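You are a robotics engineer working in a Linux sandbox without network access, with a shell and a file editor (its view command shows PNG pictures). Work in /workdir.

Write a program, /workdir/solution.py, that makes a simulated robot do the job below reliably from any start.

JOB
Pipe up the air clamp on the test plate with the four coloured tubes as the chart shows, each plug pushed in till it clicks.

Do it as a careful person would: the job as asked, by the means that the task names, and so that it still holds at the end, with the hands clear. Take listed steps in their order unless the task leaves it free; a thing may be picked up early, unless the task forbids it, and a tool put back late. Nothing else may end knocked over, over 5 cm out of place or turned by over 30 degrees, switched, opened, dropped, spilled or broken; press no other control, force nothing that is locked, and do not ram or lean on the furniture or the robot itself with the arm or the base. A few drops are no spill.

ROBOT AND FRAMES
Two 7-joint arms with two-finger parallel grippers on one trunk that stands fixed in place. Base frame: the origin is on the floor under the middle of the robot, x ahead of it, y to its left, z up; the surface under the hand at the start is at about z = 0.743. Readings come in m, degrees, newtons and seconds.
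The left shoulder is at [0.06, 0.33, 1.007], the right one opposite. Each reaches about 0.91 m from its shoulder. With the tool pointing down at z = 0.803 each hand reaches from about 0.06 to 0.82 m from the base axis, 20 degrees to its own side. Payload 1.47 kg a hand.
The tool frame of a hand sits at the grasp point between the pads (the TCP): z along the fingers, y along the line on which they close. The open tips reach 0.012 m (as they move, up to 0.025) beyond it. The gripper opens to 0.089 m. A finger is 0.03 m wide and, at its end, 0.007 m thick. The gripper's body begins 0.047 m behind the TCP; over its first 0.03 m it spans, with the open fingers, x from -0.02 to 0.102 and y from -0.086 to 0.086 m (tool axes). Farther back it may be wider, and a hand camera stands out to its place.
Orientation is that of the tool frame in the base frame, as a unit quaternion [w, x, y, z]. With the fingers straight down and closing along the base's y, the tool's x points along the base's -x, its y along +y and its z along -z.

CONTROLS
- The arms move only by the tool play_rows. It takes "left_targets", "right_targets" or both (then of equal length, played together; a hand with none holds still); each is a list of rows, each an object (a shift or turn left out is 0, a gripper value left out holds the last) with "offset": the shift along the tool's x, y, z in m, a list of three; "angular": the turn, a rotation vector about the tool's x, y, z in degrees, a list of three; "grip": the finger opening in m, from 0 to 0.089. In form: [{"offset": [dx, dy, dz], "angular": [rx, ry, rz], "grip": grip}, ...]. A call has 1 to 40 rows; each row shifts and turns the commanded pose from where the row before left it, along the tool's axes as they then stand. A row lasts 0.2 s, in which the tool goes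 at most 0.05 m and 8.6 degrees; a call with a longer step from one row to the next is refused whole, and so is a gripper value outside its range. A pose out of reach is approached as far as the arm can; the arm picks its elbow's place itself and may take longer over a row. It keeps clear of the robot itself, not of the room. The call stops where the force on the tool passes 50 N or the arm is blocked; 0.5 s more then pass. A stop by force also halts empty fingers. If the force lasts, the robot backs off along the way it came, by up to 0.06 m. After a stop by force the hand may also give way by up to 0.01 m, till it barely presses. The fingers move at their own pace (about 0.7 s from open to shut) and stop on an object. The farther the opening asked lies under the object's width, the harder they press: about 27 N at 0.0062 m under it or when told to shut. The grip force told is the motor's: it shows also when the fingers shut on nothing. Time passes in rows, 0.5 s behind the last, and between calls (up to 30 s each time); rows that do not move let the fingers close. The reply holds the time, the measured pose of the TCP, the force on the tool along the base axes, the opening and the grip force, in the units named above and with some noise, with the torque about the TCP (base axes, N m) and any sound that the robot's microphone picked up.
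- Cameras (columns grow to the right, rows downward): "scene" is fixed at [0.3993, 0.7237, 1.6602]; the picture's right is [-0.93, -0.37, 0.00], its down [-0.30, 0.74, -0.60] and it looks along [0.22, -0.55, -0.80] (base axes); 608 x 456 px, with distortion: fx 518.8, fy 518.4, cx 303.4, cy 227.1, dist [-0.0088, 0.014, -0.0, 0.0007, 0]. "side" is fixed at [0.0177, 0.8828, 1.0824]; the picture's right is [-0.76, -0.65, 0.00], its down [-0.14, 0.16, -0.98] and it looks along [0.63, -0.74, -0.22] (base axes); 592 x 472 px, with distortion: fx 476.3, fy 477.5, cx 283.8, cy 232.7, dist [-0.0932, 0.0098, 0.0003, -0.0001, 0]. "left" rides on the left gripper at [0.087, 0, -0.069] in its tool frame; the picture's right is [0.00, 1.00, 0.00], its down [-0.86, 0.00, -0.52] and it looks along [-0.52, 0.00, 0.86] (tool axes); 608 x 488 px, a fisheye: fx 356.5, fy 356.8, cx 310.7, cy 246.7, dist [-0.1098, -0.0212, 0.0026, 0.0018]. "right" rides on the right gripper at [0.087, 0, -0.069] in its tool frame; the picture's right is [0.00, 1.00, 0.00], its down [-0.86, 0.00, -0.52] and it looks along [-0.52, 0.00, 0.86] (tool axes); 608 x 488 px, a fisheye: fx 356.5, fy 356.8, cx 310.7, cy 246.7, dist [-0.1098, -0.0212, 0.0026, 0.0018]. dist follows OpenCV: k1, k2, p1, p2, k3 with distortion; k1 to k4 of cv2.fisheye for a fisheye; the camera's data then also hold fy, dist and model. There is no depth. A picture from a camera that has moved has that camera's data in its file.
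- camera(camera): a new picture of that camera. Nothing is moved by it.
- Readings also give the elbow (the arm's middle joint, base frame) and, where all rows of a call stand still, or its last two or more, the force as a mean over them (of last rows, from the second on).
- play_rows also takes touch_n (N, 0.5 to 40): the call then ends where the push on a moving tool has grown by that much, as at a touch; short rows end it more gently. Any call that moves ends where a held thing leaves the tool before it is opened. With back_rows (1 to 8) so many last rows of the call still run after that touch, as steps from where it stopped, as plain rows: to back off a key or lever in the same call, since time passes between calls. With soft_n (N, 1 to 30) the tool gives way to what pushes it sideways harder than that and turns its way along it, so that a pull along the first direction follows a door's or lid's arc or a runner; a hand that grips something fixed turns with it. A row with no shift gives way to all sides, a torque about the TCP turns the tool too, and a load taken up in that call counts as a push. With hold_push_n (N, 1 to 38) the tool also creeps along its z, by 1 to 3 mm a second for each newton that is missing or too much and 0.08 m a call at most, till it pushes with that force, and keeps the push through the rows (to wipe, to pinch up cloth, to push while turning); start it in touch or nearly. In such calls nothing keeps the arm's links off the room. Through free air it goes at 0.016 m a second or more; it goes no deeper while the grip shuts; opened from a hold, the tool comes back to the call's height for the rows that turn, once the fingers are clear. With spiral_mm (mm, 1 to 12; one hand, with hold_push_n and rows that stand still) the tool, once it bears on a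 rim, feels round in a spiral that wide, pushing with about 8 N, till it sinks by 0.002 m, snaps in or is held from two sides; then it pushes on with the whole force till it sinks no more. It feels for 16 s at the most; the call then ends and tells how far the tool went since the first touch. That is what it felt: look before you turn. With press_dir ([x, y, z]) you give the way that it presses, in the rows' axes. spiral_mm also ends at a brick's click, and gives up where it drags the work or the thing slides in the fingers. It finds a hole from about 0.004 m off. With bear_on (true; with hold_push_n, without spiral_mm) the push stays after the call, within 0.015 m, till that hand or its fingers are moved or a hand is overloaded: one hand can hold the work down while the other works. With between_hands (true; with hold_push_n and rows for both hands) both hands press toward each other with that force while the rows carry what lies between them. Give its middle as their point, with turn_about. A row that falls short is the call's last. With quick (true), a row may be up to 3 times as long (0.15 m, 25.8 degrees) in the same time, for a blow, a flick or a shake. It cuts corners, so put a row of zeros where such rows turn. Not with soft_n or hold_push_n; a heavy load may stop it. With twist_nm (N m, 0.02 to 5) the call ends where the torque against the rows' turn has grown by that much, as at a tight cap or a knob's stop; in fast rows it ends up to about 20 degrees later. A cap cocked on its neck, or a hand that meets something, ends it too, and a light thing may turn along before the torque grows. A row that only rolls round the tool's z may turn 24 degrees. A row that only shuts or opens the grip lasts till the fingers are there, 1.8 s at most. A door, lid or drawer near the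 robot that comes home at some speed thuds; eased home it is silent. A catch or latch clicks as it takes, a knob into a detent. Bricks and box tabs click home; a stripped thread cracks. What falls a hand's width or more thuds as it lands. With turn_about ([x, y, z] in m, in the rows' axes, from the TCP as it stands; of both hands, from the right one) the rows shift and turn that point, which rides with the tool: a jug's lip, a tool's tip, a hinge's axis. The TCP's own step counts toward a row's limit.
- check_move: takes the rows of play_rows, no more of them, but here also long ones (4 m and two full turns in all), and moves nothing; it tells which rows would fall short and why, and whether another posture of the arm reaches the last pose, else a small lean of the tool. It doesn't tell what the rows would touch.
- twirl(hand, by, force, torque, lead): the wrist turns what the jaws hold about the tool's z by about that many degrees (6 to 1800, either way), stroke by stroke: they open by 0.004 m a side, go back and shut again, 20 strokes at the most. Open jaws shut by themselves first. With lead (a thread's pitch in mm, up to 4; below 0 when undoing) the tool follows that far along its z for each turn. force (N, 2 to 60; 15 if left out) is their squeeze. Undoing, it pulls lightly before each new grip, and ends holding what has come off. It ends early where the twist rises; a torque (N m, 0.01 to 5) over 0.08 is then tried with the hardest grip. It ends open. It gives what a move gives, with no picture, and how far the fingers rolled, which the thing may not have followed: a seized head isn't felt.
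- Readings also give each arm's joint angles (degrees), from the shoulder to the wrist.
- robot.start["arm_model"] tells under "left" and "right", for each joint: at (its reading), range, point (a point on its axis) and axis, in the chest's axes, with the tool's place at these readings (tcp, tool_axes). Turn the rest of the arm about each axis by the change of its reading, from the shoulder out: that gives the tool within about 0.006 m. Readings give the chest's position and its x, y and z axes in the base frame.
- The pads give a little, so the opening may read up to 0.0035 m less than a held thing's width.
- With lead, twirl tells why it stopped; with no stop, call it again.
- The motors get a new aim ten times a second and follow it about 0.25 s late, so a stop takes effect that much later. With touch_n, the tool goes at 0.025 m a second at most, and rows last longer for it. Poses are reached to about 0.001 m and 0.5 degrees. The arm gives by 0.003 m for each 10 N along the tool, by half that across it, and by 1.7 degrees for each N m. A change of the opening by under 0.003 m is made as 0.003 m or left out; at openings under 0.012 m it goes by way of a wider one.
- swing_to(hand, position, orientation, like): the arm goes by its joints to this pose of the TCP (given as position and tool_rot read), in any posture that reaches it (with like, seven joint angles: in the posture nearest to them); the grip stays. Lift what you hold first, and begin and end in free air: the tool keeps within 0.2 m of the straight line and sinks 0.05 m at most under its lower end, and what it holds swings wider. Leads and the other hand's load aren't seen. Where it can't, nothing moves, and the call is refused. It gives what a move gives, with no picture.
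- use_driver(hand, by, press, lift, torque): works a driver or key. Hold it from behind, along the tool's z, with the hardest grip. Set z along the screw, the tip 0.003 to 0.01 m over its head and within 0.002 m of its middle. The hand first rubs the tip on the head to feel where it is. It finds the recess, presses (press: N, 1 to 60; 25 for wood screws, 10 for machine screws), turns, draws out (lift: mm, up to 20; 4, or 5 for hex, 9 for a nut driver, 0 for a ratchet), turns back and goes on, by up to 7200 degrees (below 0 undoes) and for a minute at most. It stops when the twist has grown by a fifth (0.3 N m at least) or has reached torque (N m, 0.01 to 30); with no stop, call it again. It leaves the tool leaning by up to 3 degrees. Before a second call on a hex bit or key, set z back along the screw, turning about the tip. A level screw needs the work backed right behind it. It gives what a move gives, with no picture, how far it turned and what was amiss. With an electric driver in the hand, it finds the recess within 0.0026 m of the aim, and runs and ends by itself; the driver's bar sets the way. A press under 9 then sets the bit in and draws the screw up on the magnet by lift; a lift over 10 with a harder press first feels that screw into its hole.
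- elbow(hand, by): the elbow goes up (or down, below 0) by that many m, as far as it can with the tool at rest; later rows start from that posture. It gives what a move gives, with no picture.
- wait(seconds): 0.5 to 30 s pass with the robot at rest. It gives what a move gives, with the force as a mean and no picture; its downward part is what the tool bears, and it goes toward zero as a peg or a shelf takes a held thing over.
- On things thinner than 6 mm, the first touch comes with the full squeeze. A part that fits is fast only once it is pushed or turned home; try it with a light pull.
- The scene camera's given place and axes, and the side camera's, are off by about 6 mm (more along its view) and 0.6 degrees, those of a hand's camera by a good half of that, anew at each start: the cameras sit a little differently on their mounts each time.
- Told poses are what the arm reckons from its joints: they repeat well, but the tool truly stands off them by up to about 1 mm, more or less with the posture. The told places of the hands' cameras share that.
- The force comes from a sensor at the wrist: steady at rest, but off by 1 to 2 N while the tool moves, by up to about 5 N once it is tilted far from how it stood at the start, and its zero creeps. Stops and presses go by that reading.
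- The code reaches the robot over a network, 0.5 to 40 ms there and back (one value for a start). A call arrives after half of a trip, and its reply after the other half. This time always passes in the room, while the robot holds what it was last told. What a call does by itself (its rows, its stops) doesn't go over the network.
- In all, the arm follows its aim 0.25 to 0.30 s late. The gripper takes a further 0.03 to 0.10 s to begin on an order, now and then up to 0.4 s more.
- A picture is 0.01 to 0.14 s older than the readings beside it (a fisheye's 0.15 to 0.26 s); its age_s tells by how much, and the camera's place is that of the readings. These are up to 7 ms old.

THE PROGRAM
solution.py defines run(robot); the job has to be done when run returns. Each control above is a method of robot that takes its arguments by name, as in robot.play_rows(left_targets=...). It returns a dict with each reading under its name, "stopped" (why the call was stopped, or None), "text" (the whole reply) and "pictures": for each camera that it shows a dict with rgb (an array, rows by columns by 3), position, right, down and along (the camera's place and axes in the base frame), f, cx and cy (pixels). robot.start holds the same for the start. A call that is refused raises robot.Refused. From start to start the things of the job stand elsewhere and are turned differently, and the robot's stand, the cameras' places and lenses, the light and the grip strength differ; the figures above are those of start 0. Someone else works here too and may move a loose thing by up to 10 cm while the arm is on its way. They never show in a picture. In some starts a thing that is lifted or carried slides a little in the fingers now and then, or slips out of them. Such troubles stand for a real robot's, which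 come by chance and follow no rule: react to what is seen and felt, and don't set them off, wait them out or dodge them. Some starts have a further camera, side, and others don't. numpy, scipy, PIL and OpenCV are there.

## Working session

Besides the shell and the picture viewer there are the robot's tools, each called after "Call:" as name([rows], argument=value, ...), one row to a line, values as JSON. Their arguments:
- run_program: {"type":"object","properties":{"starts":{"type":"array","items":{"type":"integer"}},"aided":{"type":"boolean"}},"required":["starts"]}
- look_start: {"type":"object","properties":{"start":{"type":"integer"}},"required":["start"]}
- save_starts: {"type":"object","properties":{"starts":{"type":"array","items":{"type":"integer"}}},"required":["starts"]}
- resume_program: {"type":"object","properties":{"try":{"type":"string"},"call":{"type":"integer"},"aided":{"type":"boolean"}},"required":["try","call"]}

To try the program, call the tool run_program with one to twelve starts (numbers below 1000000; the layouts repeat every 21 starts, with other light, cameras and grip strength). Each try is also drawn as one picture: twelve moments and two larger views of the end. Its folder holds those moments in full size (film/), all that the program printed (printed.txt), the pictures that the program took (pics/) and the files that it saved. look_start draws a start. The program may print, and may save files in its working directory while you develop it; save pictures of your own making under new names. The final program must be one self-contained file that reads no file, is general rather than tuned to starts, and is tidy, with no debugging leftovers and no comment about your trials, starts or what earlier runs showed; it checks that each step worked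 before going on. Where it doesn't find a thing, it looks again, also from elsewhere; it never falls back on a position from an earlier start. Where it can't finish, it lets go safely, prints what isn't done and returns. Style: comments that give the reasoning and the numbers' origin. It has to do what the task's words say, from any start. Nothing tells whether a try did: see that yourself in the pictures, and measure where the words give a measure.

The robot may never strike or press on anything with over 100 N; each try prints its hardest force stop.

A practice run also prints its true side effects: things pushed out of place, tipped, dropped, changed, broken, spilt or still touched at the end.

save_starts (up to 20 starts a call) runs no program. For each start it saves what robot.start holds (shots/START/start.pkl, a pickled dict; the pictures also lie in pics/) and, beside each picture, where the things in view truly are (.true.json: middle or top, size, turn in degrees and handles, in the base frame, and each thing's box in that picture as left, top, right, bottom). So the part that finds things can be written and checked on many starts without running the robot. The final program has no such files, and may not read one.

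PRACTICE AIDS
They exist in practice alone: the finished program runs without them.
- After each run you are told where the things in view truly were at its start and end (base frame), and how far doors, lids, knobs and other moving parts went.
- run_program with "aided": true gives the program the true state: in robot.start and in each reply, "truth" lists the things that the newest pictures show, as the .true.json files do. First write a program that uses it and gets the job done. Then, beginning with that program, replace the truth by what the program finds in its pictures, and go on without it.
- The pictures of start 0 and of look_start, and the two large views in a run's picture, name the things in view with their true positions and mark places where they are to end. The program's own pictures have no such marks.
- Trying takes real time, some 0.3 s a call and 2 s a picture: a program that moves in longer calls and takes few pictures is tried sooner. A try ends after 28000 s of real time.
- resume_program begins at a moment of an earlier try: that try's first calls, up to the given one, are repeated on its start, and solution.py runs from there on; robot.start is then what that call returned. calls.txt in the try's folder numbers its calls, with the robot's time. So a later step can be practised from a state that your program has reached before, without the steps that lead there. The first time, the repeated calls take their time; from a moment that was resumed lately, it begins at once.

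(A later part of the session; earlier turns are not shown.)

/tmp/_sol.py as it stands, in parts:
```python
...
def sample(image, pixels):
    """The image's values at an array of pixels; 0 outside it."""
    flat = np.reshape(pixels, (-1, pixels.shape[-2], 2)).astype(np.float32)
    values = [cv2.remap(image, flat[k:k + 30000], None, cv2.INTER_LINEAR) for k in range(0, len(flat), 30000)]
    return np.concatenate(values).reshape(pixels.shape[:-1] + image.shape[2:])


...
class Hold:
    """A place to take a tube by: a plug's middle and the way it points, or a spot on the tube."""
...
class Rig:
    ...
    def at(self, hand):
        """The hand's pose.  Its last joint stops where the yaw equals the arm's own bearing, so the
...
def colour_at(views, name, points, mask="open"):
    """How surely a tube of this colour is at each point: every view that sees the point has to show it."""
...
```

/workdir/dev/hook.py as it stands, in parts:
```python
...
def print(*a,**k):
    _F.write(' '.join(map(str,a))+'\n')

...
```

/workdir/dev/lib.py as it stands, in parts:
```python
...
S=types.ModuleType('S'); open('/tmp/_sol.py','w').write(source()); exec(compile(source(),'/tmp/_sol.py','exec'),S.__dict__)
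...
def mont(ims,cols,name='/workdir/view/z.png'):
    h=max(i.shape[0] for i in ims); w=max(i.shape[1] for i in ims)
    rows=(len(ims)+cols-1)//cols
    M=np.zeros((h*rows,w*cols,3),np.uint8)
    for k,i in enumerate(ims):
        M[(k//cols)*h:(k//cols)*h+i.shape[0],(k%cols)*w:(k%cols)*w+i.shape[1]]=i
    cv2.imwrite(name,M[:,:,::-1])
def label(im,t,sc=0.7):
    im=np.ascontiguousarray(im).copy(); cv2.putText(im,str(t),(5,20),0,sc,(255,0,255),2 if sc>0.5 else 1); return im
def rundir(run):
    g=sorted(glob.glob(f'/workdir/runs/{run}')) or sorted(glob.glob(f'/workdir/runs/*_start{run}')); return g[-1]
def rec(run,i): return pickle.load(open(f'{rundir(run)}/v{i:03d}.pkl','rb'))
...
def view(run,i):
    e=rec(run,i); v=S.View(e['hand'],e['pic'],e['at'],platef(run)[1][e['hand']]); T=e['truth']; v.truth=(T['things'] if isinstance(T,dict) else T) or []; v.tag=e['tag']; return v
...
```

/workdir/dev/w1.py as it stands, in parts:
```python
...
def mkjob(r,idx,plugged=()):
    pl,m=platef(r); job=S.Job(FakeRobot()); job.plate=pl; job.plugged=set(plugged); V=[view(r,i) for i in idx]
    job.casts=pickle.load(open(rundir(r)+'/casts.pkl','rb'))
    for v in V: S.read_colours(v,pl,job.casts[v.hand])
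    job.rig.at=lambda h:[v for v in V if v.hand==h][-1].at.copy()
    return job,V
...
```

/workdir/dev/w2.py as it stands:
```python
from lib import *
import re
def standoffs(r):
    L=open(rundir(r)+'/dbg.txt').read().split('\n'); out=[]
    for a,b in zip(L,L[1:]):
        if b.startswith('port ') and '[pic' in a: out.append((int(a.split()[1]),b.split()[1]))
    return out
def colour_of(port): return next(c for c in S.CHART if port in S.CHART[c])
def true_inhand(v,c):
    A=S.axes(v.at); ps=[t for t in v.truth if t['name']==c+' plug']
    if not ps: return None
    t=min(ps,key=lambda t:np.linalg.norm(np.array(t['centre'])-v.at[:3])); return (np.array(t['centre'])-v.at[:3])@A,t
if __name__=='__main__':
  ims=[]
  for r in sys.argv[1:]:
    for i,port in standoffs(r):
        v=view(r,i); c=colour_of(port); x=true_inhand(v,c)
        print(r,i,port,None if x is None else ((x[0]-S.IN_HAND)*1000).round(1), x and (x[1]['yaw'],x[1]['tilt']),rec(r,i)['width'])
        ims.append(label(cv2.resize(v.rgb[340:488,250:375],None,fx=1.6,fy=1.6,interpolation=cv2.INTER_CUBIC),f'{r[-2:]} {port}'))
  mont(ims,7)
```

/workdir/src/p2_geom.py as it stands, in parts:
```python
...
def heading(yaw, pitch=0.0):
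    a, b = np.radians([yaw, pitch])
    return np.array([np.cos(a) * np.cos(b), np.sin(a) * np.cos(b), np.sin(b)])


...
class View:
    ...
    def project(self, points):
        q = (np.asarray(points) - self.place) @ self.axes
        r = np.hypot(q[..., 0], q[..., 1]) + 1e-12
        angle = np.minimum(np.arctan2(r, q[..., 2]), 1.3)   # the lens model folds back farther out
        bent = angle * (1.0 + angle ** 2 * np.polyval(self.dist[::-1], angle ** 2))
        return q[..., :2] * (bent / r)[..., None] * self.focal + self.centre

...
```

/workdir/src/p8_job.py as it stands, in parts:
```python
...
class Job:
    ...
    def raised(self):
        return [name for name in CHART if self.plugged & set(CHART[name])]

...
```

Call:
run_program(starts=[42,58,59,51,57,46], aided=true)

```text
start 42: the program ran to its end; ended at 453 s after 256 calls; force stops 0; side effects: none; picture: runs/014_start42/film.png
truly, at the start (base frame, m): yellow air tube middle [0.646, -0.219, 0.753]; yellow plug middle [0.553, -0.091, 0.752], turned 27.0 degrees; yellow plug middle [0.736, -0.349, 0.752], turned -138.0 degrees; blue air tube middle [0.692, 0.156, 0.75]; blue plug middle [0.685, 0.318, 0.752], turned -1.0 degrees; blue plug middle [0.677, -0.005, 0.752], turned 178.0 degrees; red air tube middle [0.621, -0.145, 0.75]; red plug middle [0.62, 0.087, 0.752], turned 0.0 degrees; red plug middle [0.597, -0.376, 0.752], turned 5.0 degrees; green air tube middle [0.654, 0.336, 0.75]; green plug middle [0.639, 0.493, 0.752], turned 2.0 degrees; green plug middle [0.645, 0.179, 0.752], turned -180.0 degrees
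truly, at the end (base frame, m): yellow air tube middle [0.62, 0.333, 0.799]; yellow plug middle [0.702, 0.275, 0.79], turned -90.0 degrees; yellow plug middle [0.702, 0.39, 0.79], turned -91.0 degrees; blue air tube middle [0.617, 0.162, 0.784]; blue plug middle [0.702, 0.1, 0.79], turned -89.0 degrees; blue plug middle [0.702, 0.225, 0.79], turned -95.0 degrees; red air tube middle [0.61, -0.109, 0.774]; red plug middle [0.702, -0.268, 0.79], turned 88.0 degrees; red plug middle [0.702, 0.05, 0.79], turned 98.0 degrees; green air tube middle [0.623, -0.061, 0.772]; green plug middle [0.701, 0.0, 0.79], turned 33.0 degrees; green plug middle [0.702, -0.111, 0.79], turned 97.0 degrees; piping chart middle [0.949, -0.025, 0.873], turned -92.0 degrees
inserted G False 0.0084
done: all eight plugs clicked in

start 58: the program ran to its end; ended at 730 s after 383 calls; force stops 0; side effects: none; picture: runs/014_start58/film.png
truly, at the start (base frame, m): yellow air tube middle [0.517, -0.146, 0.75]; yellow plug middle [0.43, -0.015, 0.746], turned 28.0 degrees; yellow plug middle [0.587, -0.287, 0.753], turned -113.0 degrees; blue air tube middle [0.601, 0.123, 0.75]; blue plug middle [0.537, 0.272, 0.752], turned 20.0 degrees; blue plug middle [0.643, -0.034, 0.752], turned -161.0 degrees; red air tube middle [0.55, -0.201, 0.75]; red plug middle [0.515, 0.027, 0.752], turned 17.0 degrees; red plug middle [0.54, -0.432, 0.752], turned 21.0 degrees; green air tube middle [0.693, 0.212, 0.75]; green plug middle [0.66, 0.365, 0.752], turned 10.0 degrees; green plug middle [0.7, 0.055, 0.752], turned -175.0 degrees
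truly, at the end (base frame, m): yellow air tube middle [0.619, 0.283, 0.788]; yellow plug middle [0.701, 0.225, 0.789], turned -77.0 degrees; yellow plug middle [0.702, 0.34, 0.79], turned -88.0 degrees; blue air tube middle [0.618, 0.112, 0.782]; blue plug middle [0.702, 0.05, 0.79], turned -86.0 degrees; blue plug middle [0.702, 0.175, 0.79], turned 119.0 degrees; red air tube middle [0.537, 0.049, 0.75]; red plug middle [0.514, 0.281, 0.753], turned -11.0 degrees; red plug middle [0.544, -0.184, 0.753], turned -167.0 degrees; green air tube middle [0.611, 0.208, 0.75]; green plug middle [0.632, 0.365, 0.753], turned -17.0 degrees; green plug middle [0.59, 0.052, 0.753], turned -178.0 degrees; piping chart middle [0.962, 0.05, 0.873], turned -92.0 degrees
ther tube is too near the red plug at [0.559 0.184 0.752]
  that failed: another tube is too near the red plug at [ 0.53  -0.286  0.75 ]
  that failed: another tube is too near the red plug at [0.559 0.184 0.752]
  that failed: the fingers came down on something beside the green tube at [0.639 0.221 0.751]
  that failed: another tube is too near the red plug at [ 0.526 -0.385  0.751]
  that failed: another tube is too near the red plug at [ 0.527 -0.383  0.753]
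  that failed: another tube is too near the red plug at [ 0.527 -0.382  0.753]
  that failed: another tube is too near the red plug at [ 0.544 -0.182  0.754]
  that failed: another tube is too near the red plug at [ 0.544 -0.184  0.752]
  that failed: another tube is too near the red plug at [ 0.544 -0.185  0.751]
  that failed: another tube is too near the green tube at [0.623 0.253 0.749]
  that failed: another tube is too near the green tube at [0.619 0.305 0.749]
not done: no plug has clicked into ['A', 'B', 'NOSE', 'REAR']

start 59: the program ran to its end; ended at 817 s after 425 calls; force stops 1, the hardest at 50 N; side effects: none; picture: runs/014_start59/film.png
truly, at the start (base frame, m): yellow air tube middle [0.628, -0.204, 0.752]; yellow plug middle [0.653, -0.049, 0.759], turned -165.0 degrees; yellow plug middle [0.626, -0.361, 0.752], turned -6.0 degrees; blue air tube middle [0.618, 0.148, 0.75]; blue plug middle [0.645, 0.308, 0.752], turned -13.0 degrees; blue plug middle [0.575, -0.009, 0.752], turned 168.0 degrees; red air tube middle [0.683, -0.202, 0.75]; red plug middle [0.639, 0.025, 0.753], turned 21.0 degrees; red plug middle [0.698, -0.434, 0.752], turned -175.0 degrees; green air tube middle [0.657, 0.288, 0.756]; green plug middle [0.539, 0.391, 0.752], turned 51.0 degrees; green plug middle [0.792, 0.207, 0.752], turned -123.0 degrees; piping chart middle [0.93, 0.043, 0.873], turned -93.0 degrees
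truly, at the end (base frame, m): yellow air tube middle [0.619, 0.233, 0.782]; yellow plug middle [0.701, 0.29, 0.789], turned 98.0 degrees; yellow plug middle [0.702, 0.175, 0.79], turned 87.0 degrees; blue air tube middle [0.619, 0.063, 0.777]; blue plug middle [0.702, 0.125, 0.79], turned 89.0 degrees; blue plug middle [0.702, 0.0, 0.79], turned 118.0 degrees; red air tube middle [0.464, -0.055, 0.745]; red plug middle [0.515, 0.173, 0.754], turned -102.0 degrees; red plug middle [0.411, -0.282, 0.747], turned -161.0 degrees; green air tube middle [0.602, -0.2, 0.751]; green plug middle [0.607, -0.041, 0.753], turned -175.0 degrees; green plug middle [0.602, -0.358, 0.753], turned -8.0 degrees
 another tube is too near the green plug at [0.562 0.022 0.752]
  that failed: another tube is too near the red plug at [ 0.411 -0.28   0.748]
  that failed: another tube is too near the red plug at [0.514 0.172 0.754]
  that failed: another tube is too near the red plug at [ 0.411 -0.281  0.747]
  that failed: another tube is too near the green plug at [ 0.448 -0.27   0.747]
  that failed: another tube is too near the green plug at [0.562 0.023 0.752]
  that failed: another tube is too near the red plug at [0.513 0.172 0.754]
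  that failed: another tube is too near the green plug at [ 0.602 -0.357  0.753]
  that failed: another tube is too near the green plug at [ 0.605 -0.041  0.752]
  that failed: another tube is too near the green plug at [ 0.602 -0.357  0.753]
  that failed: another tube is too near the green plug at [ 0.605 -0.041  0.752]
  that failed: another tube is too near the green plug at [ 0.602 -0.357  0.752]
not done: no plug has clicked into ['A', 'B', 'NOSE', 'REAR']

start 51: the program ran to its end; ended at 755 s after 437 calls; force stops 0; side effects: none; picture: runs/014_start51/film.png
truly, at the start (base frame, m): yellow air tube middle [0.67, -0.353, 0.75]; yellow plug middle [0.661, -0.196, 0.752], turned 0.0 degrees; yellow plug middle [0.655, -0.51, 0.752], turned 178.0 degrees; blue air tube middle [0.599, -0.044, 0.75]; blue plug middle [0.595, 0.118, 0.752], turned -2.0 degrees; blue plug middle [0.579, -0.205, 0.752], turned 176.0 degrees; red air tube middle [0.651, -0.349, 0.75]; red plug middle [0.639, -0.117, 0.752], turned 2.0 degrees; red plug middle [0.64, -0.581, 0.752], turned 176.0 degrees; green air tube middle [0.611, 0.154, 0.75]; green plug middle [0.574, 0.307, 0.752], turned 10.0 degrees; green plug middle [0.625, -0.003, 0.752], turned -172.0 degrees
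truly, at the end (base frame, m): yellow air tube middle [0.624, 0.134, 0.772]; yellow plug middle [0.702, 0.19, 0.79], turned 91.0 degrees; yellow plug middle [0.702, 0.075, 0.79], turned 93.0 degrees; blue air tube middle [0.619, -0.041, 0.778]; blue plug middle [0.702, 0.025, 0.79], turned -85.0 degrees; blue plug middle [0.702, -0.1, 0.79], turned 92.0 degrees; red air tube middle [0.61, -0.311, 0.771]; red plug middle [0.701, -0.468, 0.79], turned 88.0 degrees; red plug middle [0.702, -0.151, 0.79], turned 115.0 degrees; green air tube middle [0.598, -0.269, 0.772]; green plug middle [0.592, -0.408, 0.753], turned 150.0 degrees; green plug middle [0.702, -0.2, 0.79], turned -93.0 degrees; piping chart middle [0.964, -0.118, 0.873], turned -94.0 degrees
 [ 0.574 -0.319  0.747]
  that failed: another tube is too near the green tube at [ 0.569 -0.313  0.747]
  that failed: the fingers came down on something beside the green tube at [ 0.56  -0.276  0.747]
  that failed: another tube is too near the green tube at [ 0.575 -0.324  0.747]
  that failed: the fingers came down on something beside the green tube at [ 0.559 -0.279  0.747]
  that failed: another tube is too near the green tube at [ 0.563 -0.27   0.747]
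  that failed: another tube is too near the green tube at [ 0.583 -0.341  0.747]
  that failed: another tube is too near the green tube at [ 0.577 -0.327  0.747]
  that failed: another tube is too near the green tube at [ 0.559 -0.28   0.747]
  that failed: another tube is too near the green tube at [ 0.575 -0.324  0.747]
  that failed: another tube is too near the green tube at [ 0.572 -0.316  0.747]
  that failed: another tube is too near the green tube at [ 0.562 -0.273  0.747]
not done: no plug has clicked into ['OUT', 'REAR']

start 57: the program ran to its end; ended at 759 s after 420 calls; force stops 0; side effects: none; picture: runs/014_start57/film.png
truly, at the start (base frame, m): yellow air tube middle [0.519, -0.38, 0.75]; yellow plug middle [0.488, -0.226, 0.752], turned 8.0 degrees; yellow plug middle [0.527, -0.537, 0.752], turned -174.0 degrees; blue air tube middle [0.544, -0.009, 0.75]; blue plug middle [0.525, 0.152, 0.752], turned 3.0 degrees; blue plug middle [0.539, -0.171, 0.752], turned -179.0 degrees; red air tube middle [0.642, -0.389, 0.75]; red plug middle [0.634, -0.156, 0.752], turned -3.0 degrees; red plug middle [0.649, -0.622, 0.752], turned -178.0 degrees; green air tube middle [0.593, 0.128, 0.75]; green plug middle [0.594, 0.285, 0.752], turned -4.0 degrees; green plug middle [0.57, -0.027, 0.752], turned 175.0 degrees
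truly, at the end (base frame, m): yellow air tube middle [0.569, 0.131, 0.783]; yellow plug middle [0.652, 0.075, 0.79], turned -85.0 degrees; yellow plug middle [0.652, 0.19, 0.79], turned 84.0 degrees; blue air tube middle [0.568, -0.038, 0.782]; blue plug middle [0.652, -0.1, 0.79], turned 89.0 degrees; blue plug middle [0.652, 0.025, 0.79], turned -95.0 degrees; red air tube middle [0.5, -0.1, 0.75]; red plug middle [0.506, 0.133, 0.753], turned -8.0 degrees; red plug middle [0.509, -0.333, 0.753], turned -174.0 degrees; green air tube middle [0.569, -0.255, 0.792]; green plug middle [0.652, -0.311, 0.79], turned -89.0 degrees; green plug middle [0.652, -0.2, 0.79], turned -90.0 degrees
the red plug at [ 0.569 -0.154  0.752]
  that failed: another tube is too near the red plug at [ 0.568 -0.153  0.753]
  that failed: the red plug at [0.395 0.002 0.746] is not there
  that failed: another tube is too near the red plug at [ 0.573 -0.426  0.754]
  that failed: another tube is too near the red plug at [ 0.573 -0.426  0.753]
  that failed: the red plug at [0.395 0.002 0.746] is not there
  that failed: another tube is too near the red plug at [0.397 0.003 0.747]
  that failed: another tube is too near the red plug at [ 0.573 -0.426  0.753]
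  that failed: another tube is too near the red plug at [0.397 0.003 0.747]
  that failed: another tube is too near the red plug at [ 0.574 -0.427  0.752]
  that failed: another tube is too near the red plug at [ 0.509 -0.333  0.753]
  that failed: another tube is too near the red plug at [ 0.509 -0.332  0.753]
  that failed: another tube is too near the red plug at [ 0.509 -0.333  0.752]
not done: no plug has clicked into ['A', 'NOSE']

start 46: the program ran to its end; ended at 450 s after 244 calls; force stops 0; side effects: none; picture: runs/014_start46/film.png
truly, at the start (base frame, m): yellow air tube middle [0.65, -0.177, 0.75]; yellow plug middle [0.638, -0.02, 0.752], turned 1.0 degrees; yellow plug middle [0.638, -0.334, 0.752], turned 179.0 degrees; blue air tube middle [0.639, 0.119, 0.755]; blue plug middle [0.802, 0.123, 0.753], turned -95.0 degrees; blue plug middle [0.476, 0.123, 0.747], turned 104.0 degrees; red air tube middle [0.58, -0.197, 0.75]; red plug middle [0.599, 0.035, 0.752], turned -6.0 degrees; red plug middle [0.538, -0.425, 0.752], turned 168.0 degrees; green air tube middle [0.566, 0.282, 0.75]; green plug middle [0.519, 0.432, 0.752], turned 12.0 degrees; green plug middle [0.598, 0.127, 0.752], turned -163.0 degrees
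truly, at the end (base frame, m): yellow air tube middle [0.619, 0.287, 0.788]; yellow plug middle [0.702, 0.225, 0.79], turned 92.0 degrees; yellow plug middle [0.702, 0.34, 0.79], turned -137.0 degrees; blue air tube middle [0.624, 0.121, 0.775]; blue plug middle [0.702, 0.175, 0.79], turned -91.0 degrees; blue plug middle [0.702, 0.05, 0.79], turned -90.0 degrees; red air tube middle [0.606, -0.157, 0.773]; red plug middle [0.696, -0.318, 0.79], turned 88.0 degrees; red plug middle [0.702, 0.0, 0.79], turned 105.0 degrees; green air tube middle [0.624, -0.113, 0.775]; green plug middle [0.702, -0.05, 0.79], turned -83.0 degrees; green plug middle [0.701, -0.162, 0.79], turned 73.0 degrees; piping chart middle [0.932, 0.036, 0.873], turned -93.0 degrees
inserted NOSE False 0.0092
inserted NOSE False 0.007
inserted NOSE False 0.0079
not done: no plug has clicked into ['NOSE']
```

```bash
cd /workdir/dev; cat > w6.py <<'EOF'
from w1 import *
import re
def fails(r,pat='too near'):
    L=open(rundir(r)+'/dbg.txt').read().split('\n'); out=[]; last=None; plugged=set()
    for l in L:
        if '[pic' in l: last=int(l.split()[1])
        if l.startswith('inserted'): plugged.add(l.split()[1])
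        if pat in l:
            m=re.search(r'the (\w+) (plug|tube) at \[([^]]*)\]',l); out.append((last,m[1],m[2]=='plug',np.array(m[3].split(),float),set(plugged)))
    return out
if __name__=='__main__':
  ims=[]
  for r in sys.argv[1:]:
    F=fails(r); done=[]
    for i,c,isp,p,plugged in F:
        if any(np.linalg.norm(p-q)<0.02 for q in done) or len(done)>=3: continue
        done.append(p)
        job,V=mkjob(r,(i-1,i),plugged); yaw=V[1].at[3]; hold=S.Hold(c,p,yaw,0,isp)
        frame=np.array([hold.axis,S.heading(yaw+90),S.UP]); middle=p-hold.axis*(0.01*isp); marks=[]
        for name in S.CHART:
            for k,(near,far,low,high) in enumerate([(0.0115,0.022,-0.002,0.002),(0,0.026,0.014,0.04)]):
                if k and (name not in job.raised() or name==c): continue
                grid=np.mgrid[-0.018:0.019:0.002,near:far:0.002,low:high:0.003].reshape(3,-1).T
                P=middle+np.vstack([grid,grid*[1,-1,1]])@frame; h=S.colour_at(V,name,P)>0.5
                if h.sum(): print(r,i,hold,name,k,h.sum(),[ (S.sample(v.open,v.project(P[h]))>0.5).mean().round(2) for v in V]); marks.append(P[h])
        for v in V:
            im=v.rgb.copy()
            for P in marks:
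                for q in v.project(P).astype(int): cv2.circle(im,tuple(q.tolist()),0,(255,0,255),-1)
            cx,cy=np.clip(v.project(p).astype(int),110,[498,378]); ims.append(label(im[cy-110:cy+110,cx-110:cx+110],f'{r[-2:]} {i}',0.5))
  mont(ims,6)
EOF
python3 w6.py 014_start58 014_start59 014_start51 014_start57
```

```text
014_start58 33 red plug at [ 0.54  -0.431  0.753] yellow 1 8 [np.float64(1.0), np.float64(0.0)]
014_start58 37 red plug at [0.515 0.029 0.751] yellow 1 15 [np.float64(1.0), np.float64(0.0)]
014_start58 55 red plug at [ 0.615 -0.383  0.752] yellow 1 7 [np.float64(1.0), np.float64(0.0)]
014_start59 35 green plug at [ 0.487 -0.015  0.752] yellow 0 9 [np.float64(1.0), np.float64(1.0)]
014_start59 62 red plug at [ 0.487 -0.228  0.748] yellow 1 26 [np.float64(1.0), np.float64(0.0)]
014_start59 78 green plug at [ 0.448 -0.271  0.747] yellow 1 29 [np.float64(1.0), np.float64(0.0)]
014_start51 49 green tube at [ 0.544 -0.243  0.747] red 1 102 [np.float64(1.0), np.float64(0.0)]
014_start51 53 green tube at [ 0.551 -0.27   0.747] red 0 1 [np.float64(1.0), np.float64(0.0)]
014_start51 53 green tube at [ 0.551 -0.27   0.747] red 1 166 [np.float64(1.0), np.float64(0.44)]
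014_start51 65 green tube at [ 0.579 -0.329  0.747] red 1 27 [np.float64(1.0), np.float64(0.15)]
014_start57 69 red plug at [ 0.569 -0.154  0.752] yellow 1 15 [np.float64(1.0), np.float64(0.0)]
014_start57 86 red plug at [ 0.573 -0.426  0.754] yellow 1 21 [np.float64(1.0), np.float64(0.0)]
014_start57 97 red plug at [0.397 0.003 0.747] yellow 1 28 [np.float64(1.0), np.float64(0.07)]
```

View /workdir/view/z.png

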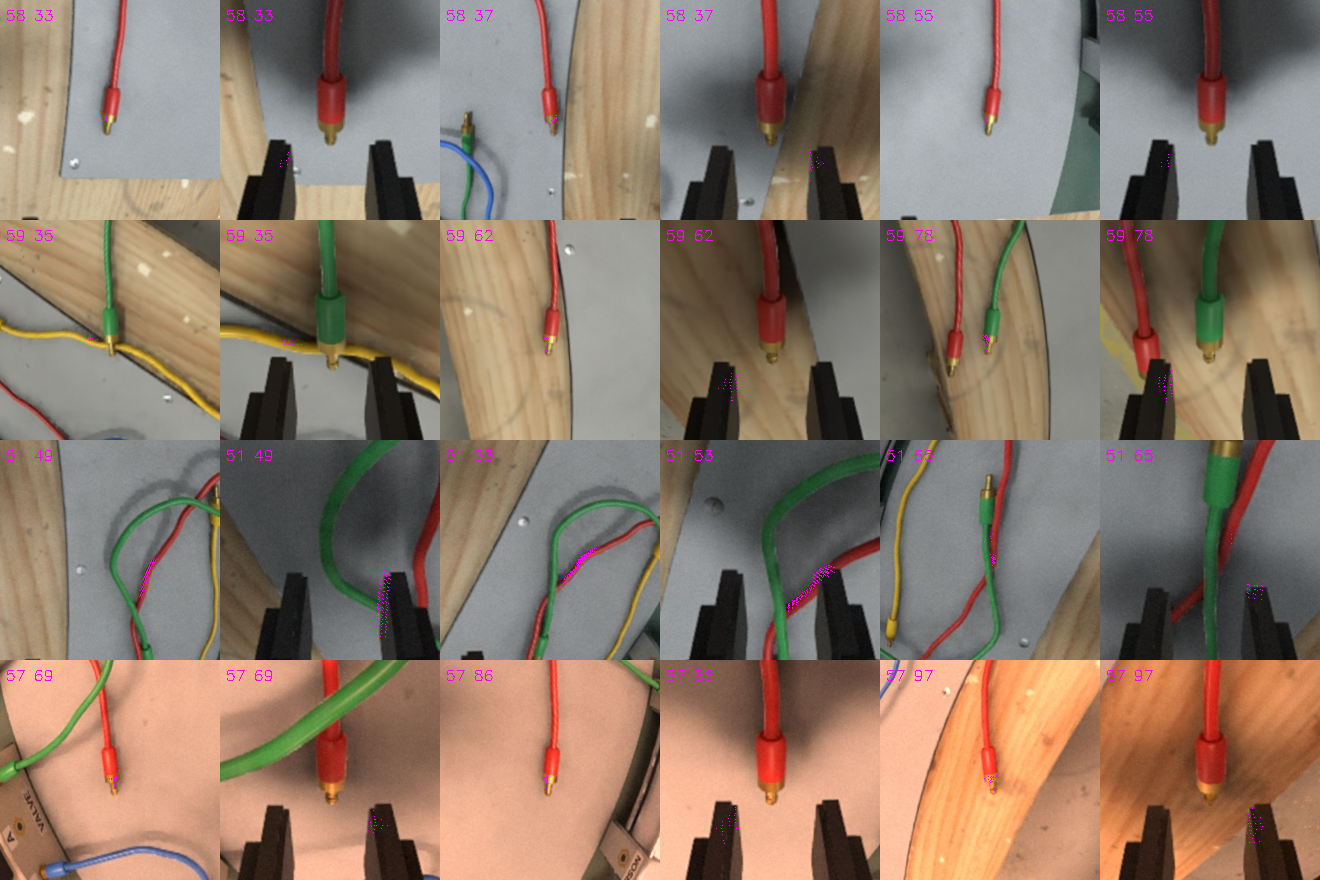

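```bash
cd /workdir; cat > dev/steps.sh <<'EOF'
#!/bin/bash
# steps.sh RUN [maxlines]
awk '/\[pic /{p=$2} /heard: (pop|thud)|passed|blocked|leaves|left the|slip|out of reach/&&/^   t/{print "      !" substr($0,4,420)} !/^   /&&!/^port |^hold /{print p, substr($0,1,130)}' /workdir/runs/$1/dbg.txt | head -${2:-60}
EOF
chmod +x dev/steps.sh; dev/steps.sh 014_start51 36; dev/steps.sh 014_start59 40
```

```text
7 plate [ 0.7109 -0.1498  0.7884] 0.1958958516507192
9 right hand: red plug at [ 0.641 -0.581  0.75 ] to A
12 inserted A True 0.0118
14 right hand: red tube at [ 0.388 -0.152  0.749] to a better place
18 right hand: red plug at [ 0.464 -0.482  0.745] to NOSE
21 inserted NOSE True 0.0104
23 left hand: blue plug at [0.595 0.117 0.75 ] to OUT
26 inserted OUT True 0.0109
28 right hand: blue plug at [0.381 0.017 0.745] to P
31 inserted P True 0.0102
33 left hand: green tube at [0.62  0.163 0.749] to a better place
37 right hand: green plug at [ 0.571 -0.167  0.75 ] to B
40 inserted B True 0.0117
42 right hand: green plug at [ 0.393 -0.206  0.745] to REAR
45 inserted REAR False 0.0049
45 inserted REAR False 0.0043
45 inserted REAR False 0.0059
45   that failed: the green plug did not go into REAR
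47 right hand: green tube at [ 0.545 -0.24   0.749] to a better place
49   that failed: another tube is too near the green tube at [ 0.544 -0.243  0.747]
51 no plug is seen any more in ['OUT']
51 right hand: green tube at [ 0.548 -0.261  0.749] to a better place
53   that failed: another tube is too near the green tube at [ 0.551 -0.27   0.747]
55 right hand: green tube at [ 0.549 -0.225  0.749] to a better place
59 right hand: green tube at [ 0.548 -0.275  0.749] to a better place
61   that failed: another tube is too near the green tube at [ 0.55  -0.28   0.747]
63 right hand: green tube at [ 0.575 -0.321  0.749] to a better place
65   that failed: another tube is too near the green tube at [ 0.579 -0.329  0.747]
67 right hand: green tube at [ 0.575 -0.321  0.749] to a better place
69   that failed: another tube is too near the green tube at [ 0.576 -0.323  0.747]
71 right hand: yellow tube at [ 0.662 -0.444  0.749] to a better place
73 right hand: yellow plug at [ 0.599 -0.506  0.75 ] to G
76 inserted G True 0.0132
78 left hand: yellow plug at [0.393 0.092 0.745] to M
81 inserted M True 0.0113
83 right hand: green tube at [ 0.569 -0.278  0.749] to a better place
7 plate [ 0.71   -0.049   0.7906] -0.09642399203120008
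9 right hand: blue plug at [ 0.575 -0.007  0.752] to P
12 inserted P True 0.0115
14 left hand: blue plug at [0.385 0.044 0.747] to OUT
17 inserted OUT True 0.0104
19 right hand: yellow tube at [ 0.617 -0.212  0.751] to a better place
23 right hand: red tube at [ 0.681 -0.154  0.751] to a better place
25 left hand: green tube at [0.583 0.191 0.751] to a better place
29 left hand: yellow plug at [0.491 0.157 0.747] to G
31   that failed: the yellow plug is not in the fingers
33 right hand: green plug at [ 0.487 -0.017  0.747] to B
35   that failed: another tube is too near the green plug at [ 0.487 -0.015  0.752]
37 left hand: yellow plug at [ 0.558 -0.146  0.752] to G
40 inserted G True 0.0118
42 left hand: yellow tube at [0.458 0.178 0.751] to a better place
46 left hand: yellow plug at [0.424 0.266 0.747] to M
      !t354.9 play l [0.6848, 0.3044, 0.82, 0.0, 9.6, 0.9] w0.0000 F[0.0, 0.6, -0.6] J[-18, 36, 24, 98, -24, 41, -162] stopped in row 3 (left hand): the held thing left the tool; the commanded pose i ['the left tool went since the first touch: [0.01, 0.0141, 0.0075]']
49 inserted M False 0.0093
49 inserted M False 0.0156
49 inserted M False 0.0154
51 no plug is seen any more in ['M']
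51 left hand: yellow plug at [0.419 0.257 0.747] to M
54 inserted M False 0.0041
      !t444.9 play l [0.6921, 0.2903, 0.8198, -0.6, 7.0, 0.8] w0.0000 F[-1.9, 0.5, 2.5] J[-32, 47, 47, 91, -44, 54, -152] stopped in row 3 (left hand): the force on the tool passed its limit at 50 N (th ['the left tool went since the first touch: [0.0167, -0.0007, 0.0067]', 'heard: snap']
54 inserted M True 0.0154
56 right hand: red tube at [ 0.638 -0.202  0.751] to a better place
60 right hand: red plug at [ 0.487 -0.228  0.747] to A
62   that failed: another tube is too near the red plug at [ 0.487 -0.228  0.748]
64 right hand: red plug at [ 0.488 -0.228  0.747] to A
66   that failed: another tube is too near the red plug at [ 0.487 -0.229  0.747]
68 right hand: green plug at [ 0.476 -0.001  0.747] to B
70   that failed: another tube is too near the green plug at [ 0.475 -0.     0.748]
72 left hand: green tube at [ 0.449 -0.029  0.751] to a better place
76 right hand: green plug at [ 0.448 -0.268  0.747] to B
78   that failed: another tube is too near the green plug at [ 0.448 -0.271  0.747]
80 right hand: green plug at [0.564 0.022 0.752] to B
82   that failed: another tube is too near the green plug at [0.562 0.022 0.752]
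84 right hand: red plug at [ 0.411 -0.279  0.747] to A
86   that failed: another tube is too near the red plug at [ 0.411 -0.28   0.748]
88 right hand: red plug at [0.516 0.173 0.752] to NOSE
```

View /workdir/runs/014_start51/film.png

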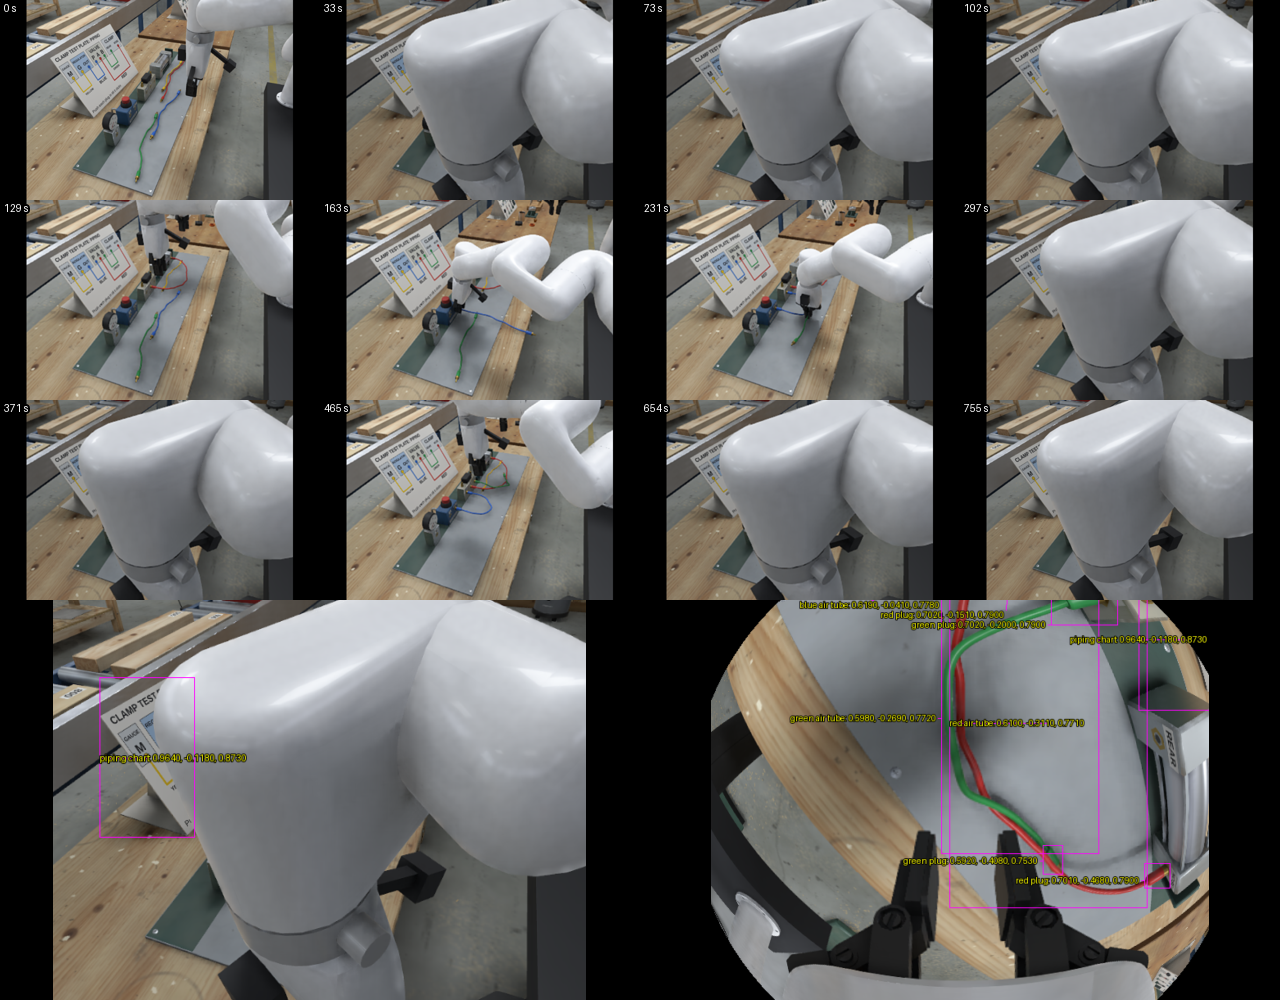

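```bash
cd /workdir/dev; cat > w3.py <<'EOF'
from w2 import *
ims=[]
for r in sys.argv[1:]:
    L=open(rundir(r)+'/dbg.txt').read().split('\n')
    for i,port in standoffs(r):
        v=view(r,i); c=colour_of(port); x=true_inhand(v,c)
        k=next(k for k,l in enumerate(L) if l.startswith(f'   [pic {i-1} ')); 
        for l in L[k+1:]:
            m=re.search(r'(\[[^]]*\]) w([0-9.]+)',l)
            if m and float(m[2])<0.02: break
        at=np.array(eval(m[1])); h=view(r,i-1); h.at=at; g=true_inhand(h,c)
        k=next(k for k,l in enumerate(L) if l.startswith(f'   [pic {i} ')); est=np.array(L[k+1].split('[')[-1].strip(']').split(),float)*1000
        res=''
        for l in L[k+2:]:
            if '[pic' in l: break
            if l.startswith('inserted'): res+=l.split()[2][0]
        if x is None or g is None: print(r,i,port,'no truth'); continue
        print(r[-2:],i,port.ljust(4),v.hand[0],'tilt%.0f'%at[4],g[1]['tilt'],'est',est[::2].round(1),'true',((g[0]-S.IN_HAND)*1000)[::2].round(1),'port',((x[0]-S.IN_HAND)*1000).round(1),x[1]['tilt'],'w%.1f'%(rec(r,i)['width']*1000),res)
EOF
python3 w3.py 014_start42 014_start46 014_start51 014_start57 014_start58 014_start59
```

```text
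42 14 B    l tilt8 90 est [-0.5 -0.6] true [0.3 0. ] port [1.  0.5 1.1] 92 w12.9 T
42 19 REAR r tilt1 84 est [ 0.4 -0.6] true [-0.1  2.1] port [-0.2 -0.9  1.5] 93 w12.9 T
42 24 A    r tilt10 90 est [-0.7 -0.2] true [-1.2 -1.2] port [-1.4 -0.6 -1.1] 90 w12.9 T
42 33 NOSE r tilt10 90 est [ 0.  -0.4] true [-0.8 -0. ] port [ 0.2 -1.   0.9] 90 w12.9 T
42 40 P    l tilt8 90 est [-0.4 -3. ] true [-0.  -1.8] port [ 0.9  1.  -1.1] 92 w12.9 T
42 45 OUT  l tilt2 83 est [-0.6  0.4] true [-2.3  1.5] port [-1.3  1.   3. ] 91 w12.9 T
42 54 G    l tilt7 90 est [ 0.1 -0. ] true [-0.4  2. ] port [1.4 1.5 2.5] 92 w12.9 FT
42 59 M    l tilt4 84 est [-0.3 -0.9] true [-2.8  0.5] port [-1.4  0.3  1. ] 90 w12.9 T
46 12 P    l tilt5 86 est [ 0.2 -0.5] true [-0.6  1.2] port [-0.9 -0.6  0.9] 91 w12.9 T
46 17 OUT  l tilt-0 83 est [-0.  -0.2] true [-1.2  1.2] port [-1.3 -0.2  1.7] 92 w12.9 T
46 24 A    r tilt10 90 est [-0.1 -2. ] true [0.4 0.8] port [1.4 0.2 1.2] 92 w13.3 T
46 33 NOSE r tilt12 90 est [-0.8 -1.5] true [-0.3  0.6] port [0.3 1.5 1.5] 88 w12.9 FFF
46 38 B    l tilt9 90 est [-0.2 -1.6] true [-1.8 -2. ] port [-1.6  0.2 -0.1] 94 w12.9 T
46 43 REAR r tilt1 84 est [-0.1  0.2] true [-2.9  4. ] port [0.  1.5 3.6] 93 w12.2 T
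46 52 G    l tilt10 90 est [ 0.2 -0.7] true [-1.4 -1. ] port [-1.   0.4 -0.8] 92 w12.9 T
46 57 M    l tilt4 84 est [ 0.3 -0.1] true [-1.2  0. ] port [-1.5 -0.7 -0.1] 90 w12.9 T
51 12 A    r tilt10 90 est [0.2 1.4] true [-0.5 -0.5] port [-0.9  0.  -1. ] 91 w12.8 T
51 21 NOSE r tilt11 90 est [-0.1  1.3] true [-1.1 -1.1] port [-0.2  0.  -1. ] 89 w12.8 T
51 26 OUT  l tilt8 90 est [-0.2 -0.7] true [-1.4 -0.9] port [-2.6  0.1 -1.8] 92 w13.2 T
51 31 P    r tilt-2 80 est [-0.3 -0.9] true [-2.7 -0.1] port [-2.4 -0.4 -0.2] 92 w12.8 T
51 40 B    r tilt11 90 est [0.6 2.1] true [-0.3 -1.1] port [ 0.3 -0.6 -1. ] 88 w12.8 T
51 45 REAR r tilt-0 83 est [ 0.2 -0.1] true [-2.1 -0.1] port [-1.8 -0.4 -0.8] 93 w12.8 FFF
51 76 G    r tilt10 90 est [0.9 2.1] true [-0.  -1.6] port [ 0.3  0.3 -1.8] 91 w13.2 T
51 81 M    l tilt6 86 est [ 0.4 -1.6] true [-0.8 -2.1] port [-0.9  0.4 -1.7] 90 w13.2 T
57 18 B    r tilt8 90 est [-0.8 -1.3] true [-1.4 -1.9] port [-1.7  0.  -1.5] 92 w12.8 FT
57 31 REAR r tilt9 90 est [ 0.1 -1.6] true [-1.5 -1.9] port [-1.3  0.1 -2.1] 92 w13.2 T
57 36 OUT  r tilt9 90 est [-0.6  0.6] true [-1.2  0.3] port [-1.1  0.8  0.6] 91 w12.8 T
57 45 P    r tilt9 89 est [-0.7 -0.9] true [-0.5 -1.7] port [-1.9  0.6 -1.4] 90 w12.8 T
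57 50 G    r tilt9 90 est [-0.  -1.3] true [-0.4 -1. ] port [-0.2  0.1 -1.1] 91 w12.8 T
57 59 M    l tilt10 90 est [-1.  -0.9] true [-1.3 -0.9] port [-0.4  1.1 -0.7] 88 w12.8 T
58 12 P    l tilt8 90 est [-1.2 -1.9] true [-3.6 -0.8] port [-3.8  0.4 -1.7] 92 w12.7 T
58 17 OUT  l tilt4 84 est [0.7 2.1] true [-3.   2.1] port [-3.1  0.5  2.4] 91 w12.5 T
58 24 G    l tilt9 90 est [-0.6 -0.1] true [-3.7  2.3] port [-3.2  0.5  2.1] 92 w12.7 FT
58 29 M    l tilt6 86 est [ 0.6 -1.8] true [-3.2 -1.8] port [-2.7 -0.  -1.5] 89 w13.2 T
59 12 P    r tilt8 90 est [-0.3 -0.8] true [-0.9  0.2] port [-1.1 -0.3 -0.9] 93 w13.2 T
59 17 OUT  l tilt-1 81 est [ 0.5 -2.3] true [-1.2 -3.1] port [-1.5 -0.2 -2.2] 92 w13.2 T
59 40 G    l tilt9 90 est [-0.1 -0.7] true [-1.3 -0.6] port [-0.3  0.2 -0.1] 90 w12.8 T
59 49 M    l tilt8 90 est [-0.2  0.3] true [-3.7  2.3] port [-3.4  0.2  2. ] 91 w12.4 FFF
59 54 M    l tilt8 89 est [0.  0.5] true [-3.  2.] port [-3.3  1.1  2.2] 92 w12.4 FT
```

```bash
cd /workdir; p() { awk -v a="pic $2 " '$0~a{f=1;next} f&&/\[pic/{exit} f' runs/$1/dbg.txt | sed 's/stopped in row 3 (.* hand): //; s/the .* tool went since the first touch//' | grep -v "^   t.* play . \[.*\]  $" | cut -c1-250; }; p 014_start51 45; p 014_start46 33; p 014_start57 18; p 014_start42 54;  p 014_start58 24; p 014_start59 49; cd dev; python3 - <<'EOF'
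from lib import *
ims=[]
for r,i in (('014_start51',45),('014_start46',33),('014_start57',18),('014_start42',54),('014_start58',24),('014_start59',49)):
    ims.append(label(cv2.resize(rec(r,i)['pic']['rgb'][200:470,200:420],None,fx=2,fy=2,interpolation=cv2.INTER_CUBIC),r[-2:]))
mont(ims,3)
EOF
```

```text
port REAR [312.4038 388.5735] [-0.      0.0012 -0.0003] [ 0.0002 -0.     -0.0001]
   t332.7 play r [0.682, -0.311, 0.8152, 359.9, 8.9, 0.7] w0.0128 F[-13.1, -0.6, -1.3] J[-30, 40, 37, 98, -33, 44, -158]  [': [0.0046, -0.0002, 0.0051]']
inserted REAR False 0.0049
   t343.6 play r [0.6817, -0.3111, 0.8152, 360.3, 8.0, 0.3] w0.0128 F[-1.7, 0.5, 0.0] J[-29, 40, 37, 97, -33, 45, -158] it sank and bears again, or is held from two side [': [0.0072, -0.0015, 0.0053]']
inserted REAR False 0.0043
   t351.6 play r [0.6832, -0.3109, 0.8141, 360.2, 8.3, -0.2] w0.0128 F[-1.8, 0.1, -0.1] J[-28, 40, 37, 97, -34, 45, -158] it sank and bears again, or is held from two side [': [0.0083, -0.0011, 0.0031]']
inserted REAR False 0.0059
  that failed: the green plug did not go into REAR
port NOSE [311.7215 395.5427] [0.     0.0004 0.0038] [-0.0008  0.     -0.0015]
   t231.6 play r [0.6843, -0.3196, 0.8146, 359.6, 9.2, -0.8] w0.0129 F[-1.4, -0.4, 0.2] J[-16, 36, 20, 98, -20, 40, -166] it sank and bears again, or is held from two side [': [0.005, 0.0006, 0.0002]']
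inserted NOSE False 0.0092
   t237.8 play r [0.6823, -0.3197, 0.8163, 359.9, 8.5, -0.3] w0.0129 F[-1.3, -0.6, -0.4] J[-17, 36, 21, 98, -19, 41, -167] it sank and bears again, or is held from two side [': [0.0062, -0.0001, 0.0023]']
inserted NOSE False 0.007
   t254.4 play r [0.6832, -0.3198, 0.8163, 359.9, 8.7, -0.3] w0.0129 F[-1.7, -0.9, 0.9] J[-18, 36, 22, 98, -20, 41, -166] it sank and bears again, or is held from two side [': [0.0041, 0.0001, 0.0009]']
inserted NOSE False 0.0079
port B [319.5018 399.1777] [-0.      0.0003  0.0002] [-0.0008  0.     -0.0013]
   t118.6 play r [0.6316, -0.2002, 0.8097, 360.6, 8.8, -0.6] w0.0128 F[-2.1, -0.5, -0.1] J[20, 28, -7, 109, 2, 34, -168] it sank and bears again, or is held from two side [': [0.0047, 0.0001, 0.0]']
inserted B False 0.0066
   t126.0 play r [0.6381, -0.2004, 0.8103, 360.2, 7.3, 0.2] w0.0128 F[-1.0, -0.2, -0.2] J[18, 30, -6, 106, 2, 37, -169] it sank and bears again, or is held from two side [': [0.0105, 0.0004, 0.0007]', 'heard: snap']
inserted B True 0.0126
port G [310.1571 389.0043] [0.     0.0011 0.0017] [ 0.0001  0.     -0.    ]
   t401.2 play l [0.6849, 0.2743, 0.8138, -0.5, 8.3, 0.1] w0.0129 F[-1.1, 0.2, -0.2] J[-4, 35, 12, 97, -11, 41, -168] it sank and bears again, or is held from two sides [': [0.0055, -0.0002, -0.0001]']
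inserted G False 0.0084
   t409.0 play l [0.69, 0.2744, 0.8148, -0.4, 7.0, -0.2] w0.0129 F[-1.1, 1.0, -0.5] J[-5, 37, 12, 94, -11, 43, -168] it sank and bears again, or is held from two sides [': [0.0099, -0.0005, 0.0012]', 'heard: snap']
inserted G True 0.0129
port G [313.5451 387.5075] [-0.     -0.0001  0.0001] [-0.0006  0.     -0.0001]
   t161.0 play l [0.6808, 0.2235, 0.8142, 0.6, 9.3, 0.1] w0.0127 F[-10.2, 5.5, 3.2] J[1, 35, 11, 97, -13, 40, -161]  [': [0.0052, -0.0013, 0.0021]']
inserted G False 0.004
   t168.8 play l [0.6864, 0.2249, 0.8132, -0.1, 7.0, 0.2] w0.0127 F[-1.0, -0.8, -0.9] J[0, 38, 12, 93, -12, 44, -162] it sank and bears again, or is held from two sides [': [0.013, -0.0005, 0.002]', 'heard: snap']
inserted G True 0.0087
port M [305.4953 397.0918] [ 0.      0.0008 -0.0007] [-0.0002 -0.      0.0003]
   t354.9 play l [0.6848, 0.3044, 0.82, 0.0, 9.6, 0.9] w0.0000 F[0.0, 0.6, -0.6] J[-18, 36, 24, 98, -24, 41, -162] : [0.01, 0.0141, 0.0075]']
inserted M False 0.0093
   t376.9 play l [0.6915, 0.2953, 0.809, -0.3, 8.5, 0.0] w0.0000 F[-7.9, -0.8, -1.3] J[-17, 39, 25, 95, -23, 42, -163]  [': [0.0002, 0.0011, 0.0008]']
inserted M False 0.0156
   t398.2 play l [0.6914, 0.2986, 0.8209, 0.1, 8.4, -0.2] w0.0000 F[-7.9, 1.1, -0.2] J[-18, 38, 26, 95, -23, 44, -163]  [': [0.0003, 0.0065, 0.0084]']
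inserted M False 0.0154
```

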